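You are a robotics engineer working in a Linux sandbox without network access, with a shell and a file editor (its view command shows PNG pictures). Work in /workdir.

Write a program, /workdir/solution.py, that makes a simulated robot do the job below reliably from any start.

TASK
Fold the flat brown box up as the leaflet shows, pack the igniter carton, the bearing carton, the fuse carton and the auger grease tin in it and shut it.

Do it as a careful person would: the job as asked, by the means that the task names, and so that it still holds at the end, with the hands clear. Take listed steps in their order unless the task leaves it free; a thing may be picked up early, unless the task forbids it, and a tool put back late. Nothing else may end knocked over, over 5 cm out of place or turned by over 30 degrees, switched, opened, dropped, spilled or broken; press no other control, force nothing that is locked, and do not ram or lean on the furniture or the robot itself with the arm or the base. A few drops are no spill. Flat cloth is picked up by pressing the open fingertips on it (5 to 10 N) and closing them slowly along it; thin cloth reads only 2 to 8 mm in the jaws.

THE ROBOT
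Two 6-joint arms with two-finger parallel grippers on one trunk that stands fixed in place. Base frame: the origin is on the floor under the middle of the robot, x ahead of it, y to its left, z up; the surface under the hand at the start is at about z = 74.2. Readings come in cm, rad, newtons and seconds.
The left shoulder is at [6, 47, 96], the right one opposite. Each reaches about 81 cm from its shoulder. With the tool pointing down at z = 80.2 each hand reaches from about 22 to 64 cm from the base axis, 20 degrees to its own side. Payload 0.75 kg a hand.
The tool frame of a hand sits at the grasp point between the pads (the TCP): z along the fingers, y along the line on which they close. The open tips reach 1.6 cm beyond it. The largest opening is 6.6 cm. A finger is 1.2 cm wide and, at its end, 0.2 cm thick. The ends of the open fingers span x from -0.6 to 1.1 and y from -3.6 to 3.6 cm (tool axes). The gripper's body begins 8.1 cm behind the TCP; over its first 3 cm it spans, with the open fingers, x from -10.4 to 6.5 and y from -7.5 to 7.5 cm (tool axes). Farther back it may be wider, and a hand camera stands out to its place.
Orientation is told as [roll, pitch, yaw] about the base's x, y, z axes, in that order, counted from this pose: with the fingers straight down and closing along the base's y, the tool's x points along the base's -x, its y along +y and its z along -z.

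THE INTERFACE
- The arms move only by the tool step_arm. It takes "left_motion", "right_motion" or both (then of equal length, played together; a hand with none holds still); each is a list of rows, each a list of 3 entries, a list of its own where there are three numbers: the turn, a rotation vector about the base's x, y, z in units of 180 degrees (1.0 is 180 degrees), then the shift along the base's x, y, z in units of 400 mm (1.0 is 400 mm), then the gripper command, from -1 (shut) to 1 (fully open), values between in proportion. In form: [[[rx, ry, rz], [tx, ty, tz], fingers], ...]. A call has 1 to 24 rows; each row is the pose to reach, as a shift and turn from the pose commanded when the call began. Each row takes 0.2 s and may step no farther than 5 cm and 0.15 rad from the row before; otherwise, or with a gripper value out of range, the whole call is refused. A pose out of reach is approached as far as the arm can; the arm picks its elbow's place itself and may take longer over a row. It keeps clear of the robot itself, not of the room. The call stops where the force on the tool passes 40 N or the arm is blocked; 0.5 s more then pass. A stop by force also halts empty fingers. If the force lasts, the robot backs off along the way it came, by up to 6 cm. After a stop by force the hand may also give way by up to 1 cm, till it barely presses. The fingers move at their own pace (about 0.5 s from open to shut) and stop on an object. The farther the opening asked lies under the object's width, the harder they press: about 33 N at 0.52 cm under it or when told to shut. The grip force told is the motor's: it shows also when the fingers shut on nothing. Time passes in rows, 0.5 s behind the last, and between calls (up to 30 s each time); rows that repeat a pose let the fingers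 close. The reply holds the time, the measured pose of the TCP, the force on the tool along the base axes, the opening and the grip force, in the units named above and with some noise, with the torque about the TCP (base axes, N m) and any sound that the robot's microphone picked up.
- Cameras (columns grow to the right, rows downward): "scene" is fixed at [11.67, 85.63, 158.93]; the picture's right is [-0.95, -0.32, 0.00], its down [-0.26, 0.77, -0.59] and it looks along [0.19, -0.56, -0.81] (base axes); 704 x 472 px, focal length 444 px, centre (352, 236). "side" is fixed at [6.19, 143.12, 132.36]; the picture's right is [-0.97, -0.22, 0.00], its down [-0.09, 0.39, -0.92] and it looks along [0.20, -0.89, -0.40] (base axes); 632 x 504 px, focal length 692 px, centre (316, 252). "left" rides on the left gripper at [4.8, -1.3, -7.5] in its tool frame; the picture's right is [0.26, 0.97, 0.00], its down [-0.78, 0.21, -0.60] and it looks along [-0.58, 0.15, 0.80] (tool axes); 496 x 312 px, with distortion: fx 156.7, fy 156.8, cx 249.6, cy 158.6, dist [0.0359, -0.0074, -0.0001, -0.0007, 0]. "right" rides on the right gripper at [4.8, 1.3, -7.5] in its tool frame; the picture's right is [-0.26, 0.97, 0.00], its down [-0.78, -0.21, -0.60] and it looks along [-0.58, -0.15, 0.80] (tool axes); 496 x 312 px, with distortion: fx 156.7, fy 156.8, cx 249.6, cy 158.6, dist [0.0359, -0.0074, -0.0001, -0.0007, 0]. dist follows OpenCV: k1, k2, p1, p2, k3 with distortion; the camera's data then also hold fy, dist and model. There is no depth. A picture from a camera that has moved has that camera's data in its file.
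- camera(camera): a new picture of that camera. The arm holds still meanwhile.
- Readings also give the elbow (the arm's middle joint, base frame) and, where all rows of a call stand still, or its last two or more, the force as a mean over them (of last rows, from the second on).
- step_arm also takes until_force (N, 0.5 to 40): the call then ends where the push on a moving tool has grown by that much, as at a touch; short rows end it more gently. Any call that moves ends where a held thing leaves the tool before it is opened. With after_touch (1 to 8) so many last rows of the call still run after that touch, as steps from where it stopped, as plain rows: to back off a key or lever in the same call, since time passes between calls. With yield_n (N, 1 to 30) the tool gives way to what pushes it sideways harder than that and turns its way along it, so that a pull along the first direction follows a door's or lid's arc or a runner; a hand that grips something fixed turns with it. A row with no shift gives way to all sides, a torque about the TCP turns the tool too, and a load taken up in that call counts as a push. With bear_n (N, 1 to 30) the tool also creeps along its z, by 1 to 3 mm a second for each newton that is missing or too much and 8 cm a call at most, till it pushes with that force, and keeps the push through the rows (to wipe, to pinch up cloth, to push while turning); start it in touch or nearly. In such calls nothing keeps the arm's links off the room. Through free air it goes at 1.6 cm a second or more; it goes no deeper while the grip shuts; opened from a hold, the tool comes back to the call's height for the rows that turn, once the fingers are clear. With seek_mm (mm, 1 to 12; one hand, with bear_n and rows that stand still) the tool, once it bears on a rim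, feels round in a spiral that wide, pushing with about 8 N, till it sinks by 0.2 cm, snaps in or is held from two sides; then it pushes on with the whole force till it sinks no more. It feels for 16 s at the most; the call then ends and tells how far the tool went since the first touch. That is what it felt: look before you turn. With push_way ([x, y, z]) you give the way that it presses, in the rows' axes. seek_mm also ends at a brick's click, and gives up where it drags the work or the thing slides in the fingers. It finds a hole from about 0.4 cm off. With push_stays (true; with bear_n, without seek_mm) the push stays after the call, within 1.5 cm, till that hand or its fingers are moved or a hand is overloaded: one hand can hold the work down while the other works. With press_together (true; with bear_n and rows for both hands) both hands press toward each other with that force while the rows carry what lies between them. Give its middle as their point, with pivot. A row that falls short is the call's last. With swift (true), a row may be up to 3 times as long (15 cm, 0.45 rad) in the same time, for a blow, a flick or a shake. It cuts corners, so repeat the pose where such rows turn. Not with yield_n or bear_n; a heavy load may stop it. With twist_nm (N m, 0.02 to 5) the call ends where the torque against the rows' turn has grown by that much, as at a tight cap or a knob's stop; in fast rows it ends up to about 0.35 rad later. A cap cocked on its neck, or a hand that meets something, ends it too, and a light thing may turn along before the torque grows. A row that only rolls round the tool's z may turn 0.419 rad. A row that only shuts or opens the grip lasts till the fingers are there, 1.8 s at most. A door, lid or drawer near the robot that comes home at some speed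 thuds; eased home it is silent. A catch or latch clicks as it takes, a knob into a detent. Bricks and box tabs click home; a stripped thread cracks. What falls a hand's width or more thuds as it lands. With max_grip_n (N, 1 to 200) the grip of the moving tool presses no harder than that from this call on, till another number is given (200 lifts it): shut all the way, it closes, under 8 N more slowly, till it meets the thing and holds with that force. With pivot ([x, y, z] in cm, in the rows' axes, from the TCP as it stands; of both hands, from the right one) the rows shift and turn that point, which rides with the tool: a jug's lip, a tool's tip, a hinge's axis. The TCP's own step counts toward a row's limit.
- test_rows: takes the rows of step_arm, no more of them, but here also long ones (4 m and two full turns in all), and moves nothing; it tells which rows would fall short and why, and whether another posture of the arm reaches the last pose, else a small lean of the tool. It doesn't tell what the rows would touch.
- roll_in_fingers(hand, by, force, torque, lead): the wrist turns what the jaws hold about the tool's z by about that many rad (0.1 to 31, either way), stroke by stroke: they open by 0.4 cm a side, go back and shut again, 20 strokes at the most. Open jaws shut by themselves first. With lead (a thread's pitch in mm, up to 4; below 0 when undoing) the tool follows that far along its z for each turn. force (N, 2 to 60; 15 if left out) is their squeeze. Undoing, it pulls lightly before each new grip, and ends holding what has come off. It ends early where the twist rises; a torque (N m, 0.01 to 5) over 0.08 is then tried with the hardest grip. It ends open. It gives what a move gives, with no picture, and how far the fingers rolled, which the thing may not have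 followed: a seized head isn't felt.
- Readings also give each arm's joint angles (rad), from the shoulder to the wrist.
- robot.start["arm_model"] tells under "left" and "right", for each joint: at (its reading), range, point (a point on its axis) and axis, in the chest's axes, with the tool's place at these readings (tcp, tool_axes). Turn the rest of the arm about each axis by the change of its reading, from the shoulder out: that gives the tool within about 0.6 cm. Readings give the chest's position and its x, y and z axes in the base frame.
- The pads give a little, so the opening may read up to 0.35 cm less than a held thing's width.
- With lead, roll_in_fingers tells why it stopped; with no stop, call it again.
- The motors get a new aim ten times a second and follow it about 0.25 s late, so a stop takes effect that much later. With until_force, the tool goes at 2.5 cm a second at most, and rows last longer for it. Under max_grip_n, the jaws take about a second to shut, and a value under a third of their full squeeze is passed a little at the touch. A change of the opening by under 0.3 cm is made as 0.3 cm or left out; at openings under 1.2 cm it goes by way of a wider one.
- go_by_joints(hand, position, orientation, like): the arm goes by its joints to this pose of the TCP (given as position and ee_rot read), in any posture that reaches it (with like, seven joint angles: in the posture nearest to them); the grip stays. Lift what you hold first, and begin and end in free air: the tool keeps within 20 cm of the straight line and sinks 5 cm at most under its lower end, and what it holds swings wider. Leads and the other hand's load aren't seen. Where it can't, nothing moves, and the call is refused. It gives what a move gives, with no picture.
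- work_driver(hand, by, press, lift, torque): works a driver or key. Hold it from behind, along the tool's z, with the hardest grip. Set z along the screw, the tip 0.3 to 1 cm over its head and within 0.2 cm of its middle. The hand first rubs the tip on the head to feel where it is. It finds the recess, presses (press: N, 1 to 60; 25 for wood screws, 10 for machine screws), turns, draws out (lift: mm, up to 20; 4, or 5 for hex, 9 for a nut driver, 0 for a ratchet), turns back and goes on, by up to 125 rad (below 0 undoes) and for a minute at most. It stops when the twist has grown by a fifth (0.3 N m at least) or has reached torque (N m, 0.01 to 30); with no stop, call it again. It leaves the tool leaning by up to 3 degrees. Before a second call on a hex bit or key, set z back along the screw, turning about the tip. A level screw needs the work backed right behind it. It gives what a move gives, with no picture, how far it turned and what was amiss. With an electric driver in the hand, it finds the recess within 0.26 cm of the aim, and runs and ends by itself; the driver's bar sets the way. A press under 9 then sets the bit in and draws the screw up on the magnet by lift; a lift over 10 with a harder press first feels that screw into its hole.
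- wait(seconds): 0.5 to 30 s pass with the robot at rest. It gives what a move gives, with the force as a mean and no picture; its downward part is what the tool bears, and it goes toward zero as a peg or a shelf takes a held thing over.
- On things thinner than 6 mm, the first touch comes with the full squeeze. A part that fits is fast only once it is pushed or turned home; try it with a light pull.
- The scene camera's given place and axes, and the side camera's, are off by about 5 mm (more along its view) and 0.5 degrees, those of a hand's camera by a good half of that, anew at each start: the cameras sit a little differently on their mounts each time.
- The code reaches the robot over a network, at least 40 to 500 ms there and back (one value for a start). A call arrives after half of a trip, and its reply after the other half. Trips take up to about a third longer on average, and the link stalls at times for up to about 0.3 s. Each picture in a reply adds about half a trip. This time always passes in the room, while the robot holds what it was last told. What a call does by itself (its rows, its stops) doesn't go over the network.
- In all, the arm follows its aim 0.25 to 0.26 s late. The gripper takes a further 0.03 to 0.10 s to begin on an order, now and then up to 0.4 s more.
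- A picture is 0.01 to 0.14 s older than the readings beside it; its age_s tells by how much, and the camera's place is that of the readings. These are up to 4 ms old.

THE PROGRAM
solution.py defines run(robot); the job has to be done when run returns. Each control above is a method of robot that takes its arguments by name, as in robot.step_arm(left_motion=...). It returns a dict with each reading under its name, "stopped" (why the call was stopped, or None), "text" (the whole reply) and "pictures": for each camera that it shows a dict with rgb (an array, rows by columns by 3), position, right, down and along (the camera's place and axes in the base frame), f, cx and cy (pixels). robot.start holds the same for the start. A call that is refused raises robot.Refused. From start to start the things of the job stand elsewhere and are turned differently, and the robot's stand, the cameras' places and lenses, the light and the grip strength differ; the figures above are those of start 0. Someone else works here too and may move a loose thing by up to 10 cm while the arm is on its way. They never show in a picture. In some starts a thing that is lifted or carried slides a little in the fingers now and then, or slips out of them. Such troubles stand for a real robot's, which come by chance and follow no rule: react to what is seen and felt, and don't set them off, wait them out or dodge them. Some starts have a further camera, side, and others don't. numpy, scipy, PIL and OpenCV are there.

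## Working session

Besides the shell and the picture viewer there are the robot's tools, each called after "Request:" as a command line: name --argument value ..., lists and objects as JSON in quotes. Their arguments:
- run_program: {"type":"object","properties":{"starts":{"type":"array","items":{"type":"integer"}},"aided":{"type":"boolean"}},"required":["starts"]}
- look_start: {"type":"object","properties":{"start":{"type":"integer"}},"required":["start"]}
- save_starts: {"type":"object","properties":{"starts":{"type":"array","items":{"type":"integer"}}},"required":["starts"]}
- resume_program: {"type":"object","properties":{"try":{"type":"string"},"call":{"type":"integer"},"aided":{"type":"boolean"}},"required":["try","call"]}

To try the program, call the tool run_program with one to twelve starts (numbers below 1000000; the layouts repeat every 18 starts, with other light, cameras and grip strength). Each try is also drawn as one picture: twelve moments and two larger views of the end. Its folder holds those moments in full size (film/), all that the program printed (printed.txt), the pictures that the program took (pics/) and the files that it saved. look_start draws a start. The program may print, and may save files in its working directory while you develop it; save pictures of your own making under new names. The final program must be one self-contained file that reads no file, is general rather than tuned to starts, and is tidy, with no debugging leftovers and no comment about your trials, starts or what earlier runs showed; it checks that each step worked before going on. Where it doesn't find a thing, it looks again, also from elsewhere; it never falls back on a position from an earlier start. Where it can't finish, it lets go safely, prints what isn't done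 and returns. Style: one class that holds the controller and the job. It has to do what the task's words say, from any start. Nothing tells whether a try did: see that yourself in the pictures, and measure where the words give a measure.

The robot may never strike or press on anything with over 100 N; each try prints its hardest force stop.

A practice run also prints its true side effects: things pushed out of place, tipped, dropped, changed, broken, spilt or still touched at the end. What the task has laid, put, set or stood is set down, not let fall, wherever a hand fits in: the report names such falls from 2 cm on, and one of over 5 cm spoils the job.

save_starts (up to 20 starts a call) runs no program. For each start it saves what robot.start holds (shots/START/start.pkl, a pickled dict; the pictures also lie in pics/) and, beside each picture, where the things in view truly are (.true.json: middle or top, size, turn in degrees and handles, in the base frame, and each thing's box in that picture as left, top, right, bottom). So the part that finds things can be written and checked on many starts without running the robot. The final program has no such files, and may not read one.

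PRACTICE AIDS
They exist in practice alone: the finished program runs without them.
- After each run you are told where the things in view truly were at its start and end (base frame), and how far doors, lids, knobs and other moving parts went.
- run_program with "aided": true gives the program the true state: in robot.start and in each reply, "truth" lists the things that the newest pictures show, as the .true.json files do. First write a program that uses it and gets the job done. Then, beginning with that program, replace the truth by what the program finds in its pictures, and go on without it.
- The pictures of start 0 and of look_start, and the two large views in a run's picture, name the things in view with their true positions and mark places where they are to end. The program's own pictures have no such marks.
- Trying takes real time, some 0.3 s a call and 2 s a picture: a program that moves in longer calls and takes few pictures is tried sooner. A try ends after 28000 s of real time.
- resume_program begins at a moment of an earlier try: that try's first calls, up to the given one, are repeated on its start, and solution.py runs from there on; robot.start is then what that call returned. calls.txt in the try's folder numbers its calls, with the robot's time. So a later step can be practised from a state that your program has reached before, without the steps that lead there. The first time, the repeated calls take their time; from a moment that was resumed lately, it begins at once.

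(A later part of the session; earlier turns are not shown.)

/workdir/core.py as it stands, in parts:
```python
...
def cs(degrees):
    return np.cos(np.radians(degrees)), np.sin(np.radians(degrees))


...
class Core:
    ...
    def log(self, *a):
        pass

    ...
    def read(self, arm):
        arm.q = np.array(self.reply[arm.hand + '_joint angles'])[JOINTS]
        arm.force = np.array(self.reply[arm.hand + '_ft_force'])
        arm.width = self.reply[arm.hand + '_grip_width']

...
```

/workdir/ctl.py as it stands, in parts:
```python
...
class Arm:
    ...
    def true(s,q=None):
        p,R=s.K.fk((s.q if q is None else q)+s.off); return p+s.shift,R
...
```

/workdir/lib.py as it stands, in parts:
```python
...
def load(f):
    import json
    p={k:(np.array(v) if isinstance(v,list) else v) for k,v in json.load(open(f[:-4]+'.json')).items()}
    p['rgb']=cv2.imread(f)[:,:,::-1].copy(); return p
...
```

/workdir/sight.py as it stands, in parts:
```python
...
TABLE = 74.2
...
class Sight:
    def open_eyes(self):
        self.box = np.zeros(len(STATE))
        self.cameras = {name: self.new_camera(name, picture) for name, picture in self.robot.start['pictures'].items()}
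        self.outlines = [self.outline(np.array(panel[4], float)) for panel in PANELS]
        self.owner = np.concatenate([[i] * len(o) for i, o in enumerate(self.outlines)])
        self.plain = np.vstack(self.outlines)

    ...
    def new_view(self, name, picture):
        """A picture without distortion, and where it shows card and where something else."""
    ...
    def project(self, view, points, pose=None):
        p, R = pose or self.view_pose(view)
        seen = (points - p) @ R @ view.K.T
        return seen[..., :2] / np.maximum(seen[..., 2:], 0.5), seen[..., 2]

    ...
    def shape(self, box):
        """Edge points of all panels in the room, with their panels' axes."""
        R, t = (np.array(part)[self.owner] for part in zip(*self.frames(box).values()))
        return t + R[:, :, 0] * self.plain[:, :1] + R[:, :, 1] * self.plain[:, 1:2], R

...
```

```bash
cd /workdir && python3 - <<'E'
from lib import *
import glob,json
rows=[]
for n in('igniter carton','bearing carton','fuse carton','auger grease tin'):
  row=[]
  for i in list(range(18))+[22,27,32]:
    for cam in('right',):
      f=f'shots/{i}/pics/000_{cam}'; T={t['name']:t for t in json.load(open(f+'.true.json'))['things']}
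      if n in T and 'box' in T[n]:
        l,t,r,b=T[n]['box']; im=cv2.copyMakeBorder(cv2.imread(f+'.png'),50,50,50,50,0); cx,cy=(l+r)//2+50,(t+b)//2+50
        row.append(cv2.resize(im[cy-45:cy+45,cx-45:cx+45],(135,135)))
  row=(row+[np.zeros((135,135,3),'u1')]*22)[:22]; rows+=[np.hstack(row[:11]),np.hstack(row[11:])]
cv2.imwrite('pics/a.png',np.vstack(rows))
E
```

```text
(no output)
```

View /workdir/pics/a.png

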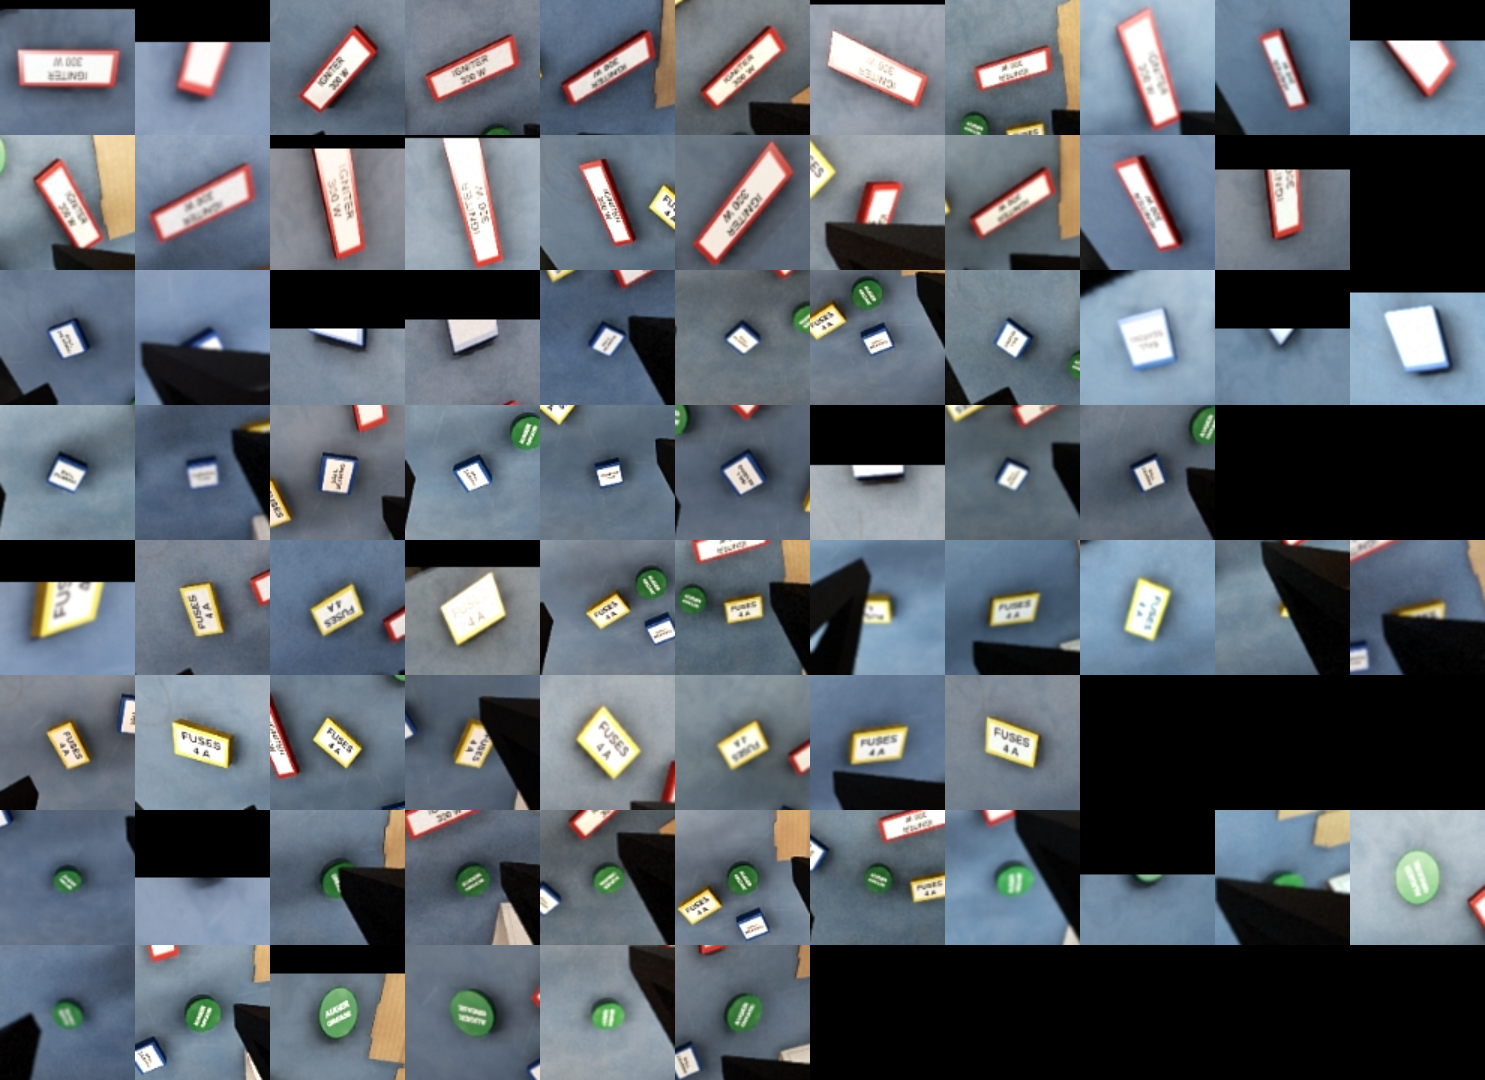

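```bash
cd /workdir && cat > goods.py <<'E'
from sight import *

# length, width, height and colour of what is to be packed
GOODS = {'igniter carton': (11.0, 3.2, 2.2, (190, 55, 55)), 'bearing carton': (4.6, 4.6, 2.0, (60, 90, 160)),
         'fuse carton': (6.2, 3.8, 2.0, (215, 190, 70)), 'auger grease tin': (4.8, 4.8, 2.1, (60, 140, 75))}
TIN = 'auger grease tin'
BLUE, BROWN = (105, 122, 145), (170, 138, 98)


class Goods:
    def from_above(self, view, image, centre, half, z, cell):
        """What a picture shows on a level square about centre; rows run along y, columns along x."""
        steps = np.arange(-half, half + cell / 2, cell)
        x, y = np.meshgrid(centre[0] + steps, centre[1] + steps)
        pixels, depth = self.project(view, np.dstack([x, y, np.full_like(x, z)]))
        pixels[depth < 1] = -9
        return cv2.remap(image, pixels.astype(np.float32), None, cv2.INTER_LINEAR), np.dstack([x, y])

    def tones(self, rgb):
        red, green, blue = np.log(rgb + np.float32(40)).transpose(2, 0, 1)
        return np.dstack([(red + green + blue) / 3, red - green, green - blue])

    def pattern(self, name, yaw, ground, cell):
        """How a thing's top looks from above: a white label in a coloured rim, or a green disc."""
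        length, width, _, colour = GOODS[name]
        c, s = cs(yaw)
        x, y = np.meshgrid(*(np.arange(-n, n + 1) * cell for n in (
            round((abs(c) * length + abs(s) * width + 2) / 2 / cell), round((abs(s) * length + abs(c) * width + 2) / 2 / cell))))

        def inside(part):
            gap = np.hypot(x, y) - length / 2 if name == TIN else np.maximum(
                abs(c * x + s * y) - part * length / 2, abs(c * y - s * x) - part * width / 2)
            return np.clip(0.5 - gap / cell / 2, 0, 1)[..., None]

        rgb = ground + inside(1) * np.subtract(colour, ground)
        if name != TIN:
            rgb += inside(0.85) * np.subtract((225, 220, 220), colour)
        return self.tones(rgb.astype(np.float32))

    def match(self, view, name, centre, half, yaws, cell, ground, rise=0.):
        """The best fit of a thing's pattern about centre: score, x, y and yaw."""
        rgb, places = self.from_above(view, view.rgb, centre, half + 7, TABLE + rise + GOODS[name][2], cell)
        size = 2 * round(0.3 / cell) + 1
        plain = cv2.morphologyEx(rgb, cv2.MORPH_OPEN if name == TIN else cv2.MORPH_CLOSE, np.ones((size, size)))
        tones, best = self.tones(plain), (0, 0, 0, 0)
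        for yaw in [0] if name == TIN else yaws:
            pattern = self.pattern(name, yaw, ground, cell)
            scores = cv2.matchTemplate(tones, pattern, cv2.TM_CCOEFF_NORMED)
            power = np.var(pattern, (0, 1)).sum() * pattern[..., 0].size
            scores[cv2.matchTemplate(tones, pattern, cv2.TM_CCOEFF) < 0.3 * power] = 0
            _, score, _, (column, row) = cv2.minMaxLoc(scores)
            best = max(best, (score, *places[row + len(pattern) // 2, column + pattern.shape[1] // 2], yaw))
        return np.array(best)

    def spot_good(self, view, name, centre, half, ground=BLUE, rise=0.):
        _, x, y, yaw = self.match(view, name, centre, half, range(0, 180, 10), 0.3, ground, rise)
        return self.match(view, name, (x, y), 1, yaw + np.arange(-8, 9, 2), 0.1, ground, rise)
E
cat > t5.py <<'E'
from goods import *
import pickle,time,json,glob
np.set_printoptions(precision=2,suppress=True,linewidth=200)
class S(Goods,Sight,Core): pass
t0=time.time()
for i in list(range(18))+[22,27,32]:
    st=pickle.load(open(f'shots/{i}/start.pkl','rb')); s=S(SimpleNamespace(start=st)); s.open_eyes(); T={}
    for p in glob.glob(f'shots/{i}/pics/*.true.json'):
        for t in json.load(open(p))['things']: T[t['name']]=t
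    o=''
    for n in('right','scene'):
        v=s.new_view(n,st['pictures'][n])
        for g in GOODS:
            r=s.spot_good(v,g,(42,-17),28); e=np.linalg.norm(r[1:3]-T[g]['centre'][:2]); per=90 if g[0]=='b' else 180
            o+=f" {r[0]:.2f}"+(f"/{e:.1f}/{0 if g==TIN else (r[3]-T[g]['yaw']+per/2)%per-per/2:3.0f}" if e<5 else ' WRONG  ')
        o+=' |'
    print(str(i).ljust(2),o)
print(time.time()-t0)
E
python3 t5.py
```

```text
0   0.68/2.3/  1 0.79/2.5/ -1 0.53 WRONG   0.61/2.6/  0 | 0.59/2.3/ -1 0.65/1.8/ -5 0.67/1.8/ -1 0.23/2.3/  0 |
1   0.30 WRONG   0.41 WRONG   0.39/4.7/ 74 0.00 WRONG   | 0.30 WRONG   0.58/0.9/-29 0.48 WRONG   0.47/1.3/  0 |
2   0.77/2.6/ -4 0.46 WRONG   0.48 WRONG   0.41/2.8/  0 | 0.53/1.2/  0 0.56/1.7/ 21 0.00 WRONG   0.38/1.7/  0 |
3   0.81/1.7/ -2 0.55 WRONG   0.74/1.6/ -4 0.67/1.9/  0 | 0.59/0.4/  0 0.65/0.5/ -5 0.50 WRONG   0.46/0.6/  0 |
4   0.70/2.8/  0 0.76/2.9/  0 0.83/2.8/  2 0.00 WRONG   | 0.66/0.5/ -2 0.79/0.3/  0 0.81/0.3/  2 0.31/0.8/  0 |
5   0.75/1.2/  2 0.79/1.8/  1 0.59/0.9/ -5 0.47/1.4/  0 | 0.53/1.1/ -2 0.61/1.8/ -9 0.62/2.0/ -1 0.45/0.6/  0 |
6   0.47/2.1/ 15 0.73/0.6/  5 0.71/1.2/  7 0.74/0.4/  0 | 0.40 WRONG   0.64/0.4/ -7 0.60/0.7/  1 0.47/1.0/  0 |
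7   0.78/1.7/ -6 0.77/1.7/ -7 0.71/1.1/-10 0.64/0.8/  0 | 0.53/1.2/  0 0.67/0.9/ -1 0.68/0.9/  2 0.38/1.3/  0 |
8   0.59/0.7/  4 0.84/1.5/  4 0.24 WRONG   0.50/1.3/  0 | 0.44 WRONG   0.51 WRONG   0.47 WRONG   0.47/1.2/  0 |
9   0.69/2.7/  2 0.53 WRONG   0.74/2.9/ -3 0.00 WRONG   | 0.43/1.2/  0 0.61/1.4/-27 0.43 WRONG   0.59/0.7/  0 |
10  0.00 WRONG   0.56/1.3/  9 0.79/1.1/  0 0.27/0.4/  0 | 0.49/0.3/ -1 0.68/0.3/  3 0.59/0.2/  0 0.00 WRONG   |
11  0.51 WRONG   0.73/0.9/  2 0.54 WRONG   0.00 WRONG   | 0.00 WRONG   0.57 WRONG   0.50/2.1/  0 0.52/3.1/  0 |
12  0.78/2.0/ -3 0.79/1.9/ -4 0.54 WRONG   0.66/3.2/  0 | 0.54/2.4/  1 0.68/1.8/  0 0.60/2.1/  4 0.39/4.9/  0 |
13  0.44/1.4/ -1 0.83/0.9/  0 0.77/1.0/ -1 0.00 WRONG   | 0.54/1.2/  1 0.69/1.6/  0 0.58/1.2/  3 0.46/1.4/  0 |
14  0.46/1.1/  2 0.74/0.5/  2 0.72/1.2/  2 0.76/0.9/  0 | 0.40 WRONG   0.53 WRONG   0.47 WRONG   0.49/1.4/  0 |
15  0.62/1.7/  1 0.78/1.3/  1 0.82/1.7/  2 0.53/1.9/  0 | 0.39 WRONG   0.72/1.8/  1 0.53 WRONG   0.00 WRONG   |
16  0.72/0.1/  1 0.83/0.4/  0 0.53 WRONG   0.62/0.4/  0 | 0.47/2.1/ -1 0.68/1.8/-10 0.52/2.1/  0 0.39/3.0/  0 |
17  0.32 WRONG   0.51 WRONG   0.81/1.1/ -8 0.63/2.2/  0 | 0.36/0.6/  6 0.65/1.4/  4 0.41 WRONG   0.44/0.9/  0 |
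22  0.72/3.0/  0 0.83/3.3/  0 0.80/2.8/  2 0.00 WRONG   | 0.65/0.8/  0 0.73/0.6/  0 0.79/0.7/  0 0.61/0.9/  0 |
27  0.61/2.0/ -2 0.57 WRONG   0.74/1.5/ -1 0.00 WRONG   | 0.44 WRONG   0.59/1.6/-21 0.66/1.4/ -3 0.41/1.9/  0 |
32  0.00 WRONG   0.84/1.1/  2 0.83/1.3/  2 0.72/1.8/  0 | 0.39/1.7/  2 0.66/2.0/-10 0.52 WRONG   0.38/2.0/  0 |
34.846288204193115
```

```bash
cd /workdir && python3 - <<'E'
s=open('goods.py').read()
i=s.index('    def tones'); s=s[:i]+'''    def sightings(self, view, name, centre, half, rise=0.):
        """Places (misfit, x, y, yaw) of white labels of a carton's size and rim colour, or of the tin's green lid."""
        length, width, height, rim = GOODS[name]
        cell = 0.12
        rgb, places = self.from_above(view, view.rgb, centre, half, TABLE + rise + height, cell)
        red, green, blue = rgb.transpose(2, 0, 1)
        image = green - np.maximum(red, blue) if name == TIN else rgb.min(2)
        image = cv2.morphologyEx(image, cv2.MORPH_CLOSE, np.ones((5, 5)))
        size, full = (vec(length, width), np.pi / 4) if name == TIN else (LABEL * vec(length, width), 1)
        found = []
        for level in range(12, 70, 6) if name == TIN else range(90, 250, 10):
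            for contour in cv2.findContours((image > level).astype(np.uint8), cv2.RETR_EXTERNAL, cv2.CHAIN_APPROX_NONE)[0]:
                middle, sides, yaw = cv2.minAreaRect(contour)
                if min(sides) * cell < 1.5:
                    continue
                yaw += 90 * (sides[1] > sides[0])
                misfit = np.abs(np.sort(sides)[::-1] * cell - size).sum() + 4 * abs(cv2.contourArea(contour) / np.prod(sides) - full)
                if misfit < 1.6:
                    column, row = contour[:, 0].T
                    ring = np.round(middle + (contour[:, 0] - middle) * 1.12).astype(int).clip(0, len(rgb) - 1)
                    colour = np.median(rgb[ring[:, 1], ring[:, 0]], 0)
                    found.append((misfit, *(places[0, 0] + cell * np.array(middle)), yaw, *np.sort(sides)[::-1] * cell, *colour, level))
        return sorted(found)
'''
s=s.replace("BLUE, BROWN = (105, 122, 145), (170, 138, 98)","LABEL = 0.85")
open('goods.py','w').write(s)
s=open('t5.py').read()
s=s.replace("r=s.spot_good(v,g,(42,-17),28); e=","F=s.sightings(v,g,(42,-17),32)\n            if not F: o+=' --          '; continue\n            r=np.array(F[0]); e=").replace("per=90","(A if e<5 else W).setdefault(g,[]).append(r[[0,4,5,6,7,8,9]]) if n=='right' else 0; per=90").replace("t0=time.time()","t0=time.time(); A={}; W={}")
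s+="for g in A: a=np.array(A[g]); print(g,np.median(a,0),'\\n',np.column_stack([np.log(a[:,3]/a[:,4]),np.log(a[:,4]/a[:,5])]).T)\nprint(W)\n"
open('t5.py','w').write(s)
E
python3 t5.py
```

```text
0   1.38/2.1/ -1 0.90/2.4/ -0 --           0.15/2.5/  0 | 0.88/1.8/ -1 0.86/1.8/ -1 0.90/1.6/ -0 --           |
1   --           --           1.41/4.5/ 79 --           | 0.93/0.9/ -0 1.09/1.0/ -1 0.88/1.1/ -4 0.62/0.8/  0 |
2   0.89/2.7/ -4 --           --           --           | 1.25/1.9/  0 0.96/1.8/ -0 0.85/1.9/ -1 0.25/1.6/  0 |
3   0.98/1.7/ -2 --           0.97/1.8/ -2 0.08/2.0/  0 | 1.11/0.4/ -0 0.65/0.1/  0 --           0.39/0.4/  0 |
4   1.22/3.0/ -1 0.74/2.9/ -1 0.89/2.7/  1 --           | 0.59/0.5/ -0 0.85/0.3/ -2 0.85/0.4/  0 --           |
5   0.72/1.2/  2 0.95/1.9/  2 0.80/0.8/  2 0.28/1.7/  0 | 1.19/1.5/ -0 0.79/1.8/  0 1.17/1.7/  1 0.39/1.3/  0 |
6   1.56/2.0/  7 0.85/0.6/  4 1.08/1.5/  6 0.16/0.5/  0 | 1.09 WRONG   0.97/0.5/  1 1.22/0.6/ -1 0.36/0.7/  0 |
7   0.71/1.7/ -6 0.90/1.8/ -6 0.71/1.3/ -4 0.04/0.7/  0 | 0.86/0.7/  0 0.75/0.7/ -0 0.87/0.7/ -1 0.16/1.0/  0 |
8   1.22/0.6/  5 0.61/1.4/  5 --           0.38/1.7/  0 | 0.83/0.6/ -1 1.06/0.9/ -0 1.15/0.7/ -0 0.18/0.9/  0 |
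9   0.74/2.5/  0 --           1.15/3.1/  0 --           | 0.64/1.2/  0 0.95/1.2/ -0 --           0.19/0.9/  0 |
10  --           0.77/1.2/  1 0.96/1.2/  0 --           | 0.91/0.4/  0 0.89/0.4/  0 0.75/0.5/  0 --           |
11  0.88/0.9/  1 0.79/0.9/  1 --           0.01/1.2/  0 | 0.95/1.8/ -1 0.82/2.3/ -1 0.76/1.7/ -3 0.27/2.6/  0 |
12  1.11/2.0/ -2 0.73/1.9/  0 --           0.55/3.0/  0 | 0.97/1.8/  1 0.90/2.1/  0 0.79/1.8/ -2 0.64/2.8/  0 |
13  1.30/1.3/  1 0.84/0.9/ -2 0.88/0.9/ -2 --           | 1.07/1.5/  0 0.88/1.7/ -1 1.07/1.8/ -1 0.17/1.7/  0 |
14  1.55/1.2/  2 0.90/0.5/  1 0.93/1.4/  2 0.02/0.8/  0 | --           --           --           0.26/1.1/  0 |
15  1.03/1.8/  2 0.65/1.4/  1 0.84/1.7/  2 0.03/1.9/  0 | --           0.75/1.4/  1 0.95 WRONG   0.38/0.9/  0 |
16  0.91/0.2/  1 0.85/0.4/  1 1.21/0.5/  3 0.01/0.3/  0 | 0.86/1.5/  0 0.77/1.8/  1 0.84/1.6/  1 0.48/2.2/  0 |
17  --           --           0.81/1.1/ -8 0.19/2.3/  0 | 0.84/0.5/  0 0.84/0.8/  1 1.29/0.7/  2 0.29/0.4/  0 |
22  1.11/3.1/  0 0.80/3.2/  0 0.87/2.8/  1 --           | 0.82/0.6/ -0 0.75/0.6/  0 0.76/0.6/  1 0.13/0.7/  0 |
27  0.55/1.9/  0 --           1.02/1.6/ -2 --           | 1.12/1.3/  0 0.84/1.6/ -0 1.14/1.2/ -2 0.31/1.6/  0 |
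32  --           0.83/1.1/  2 0.83 WRONG   0.14/1.7/  0 | 0.66/1.8/  1 0.73/2.1/ -1 0.83/2.0/ -0 0.41/1.8/  0 |
5.713485479354858
igniter carton [  1.03   9.84   2.7  183.36 111.94 106.99 140.  ] 
 [[ 0.37  0.59  0.7   0.52  0.64  0.2   0.49  0.33  0.35  0.52  0.53  0.4   0.2   0.41  0.65  0.44  0.37]
 [ 0.01  0.04  0.03 -0.    0.09  0.04  0.05 -0.   -0.03  0.04 -0.04  0.08  0.03  0.03  0.06  0.05 -0.03]]
bearing carton [  0.83   4.08   3.57 104.03 113.74 139.83 150.  ] 
 [[-0.2  -0.22 -0.1  -0.19 -0.13 -0.14 -0.1  -0.16 -0.14 -0.07 -0.14 -0.17 -0.09 -0.17 -0.1 ]
 [-0.32 -0.31 -0.13 -0.25 -0.13 -0.15 -0.06 -0.23 -0.25 -0.17 -0.18 -0.27 -0.2  -0.17 -0.17]]
auger grease tin [ 0.14  4.8   4.8  67.43 90.48 90.4  18.  ] 
 [[-0.4  -0.35 -0.26 -0.27 -0.35 -0.44 -0.12 -0.41 -0.28 -0.22 -0.22 -0.28 -0.26]
 [-0.04  0.05  0.11  0.04  0.07  0.04 -0.02 -0.04 -0.01  0.01 -0.02  0.15  0.01]]
fuse carton [  0.93   5.81   3.19 198.69 177.7  111.77 140.  ] 
 [[-0.13  0.09  0.07  0.03  0.07  0.07  0.03 -0.02  0.15  0.    0.04  0.11  0.01  0.08  0.07]
 [ 0.28  0.5   0.53  0.14  0.41  0.38  0.39  0.38  0.56  0.42  0.5   0.46  0.5   0.55  0.46]]
{'fuse carton': [array([  0.83,   5.28,   2.88, 165.12,  87.2 ,  79.44, 110.  ])]}
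```

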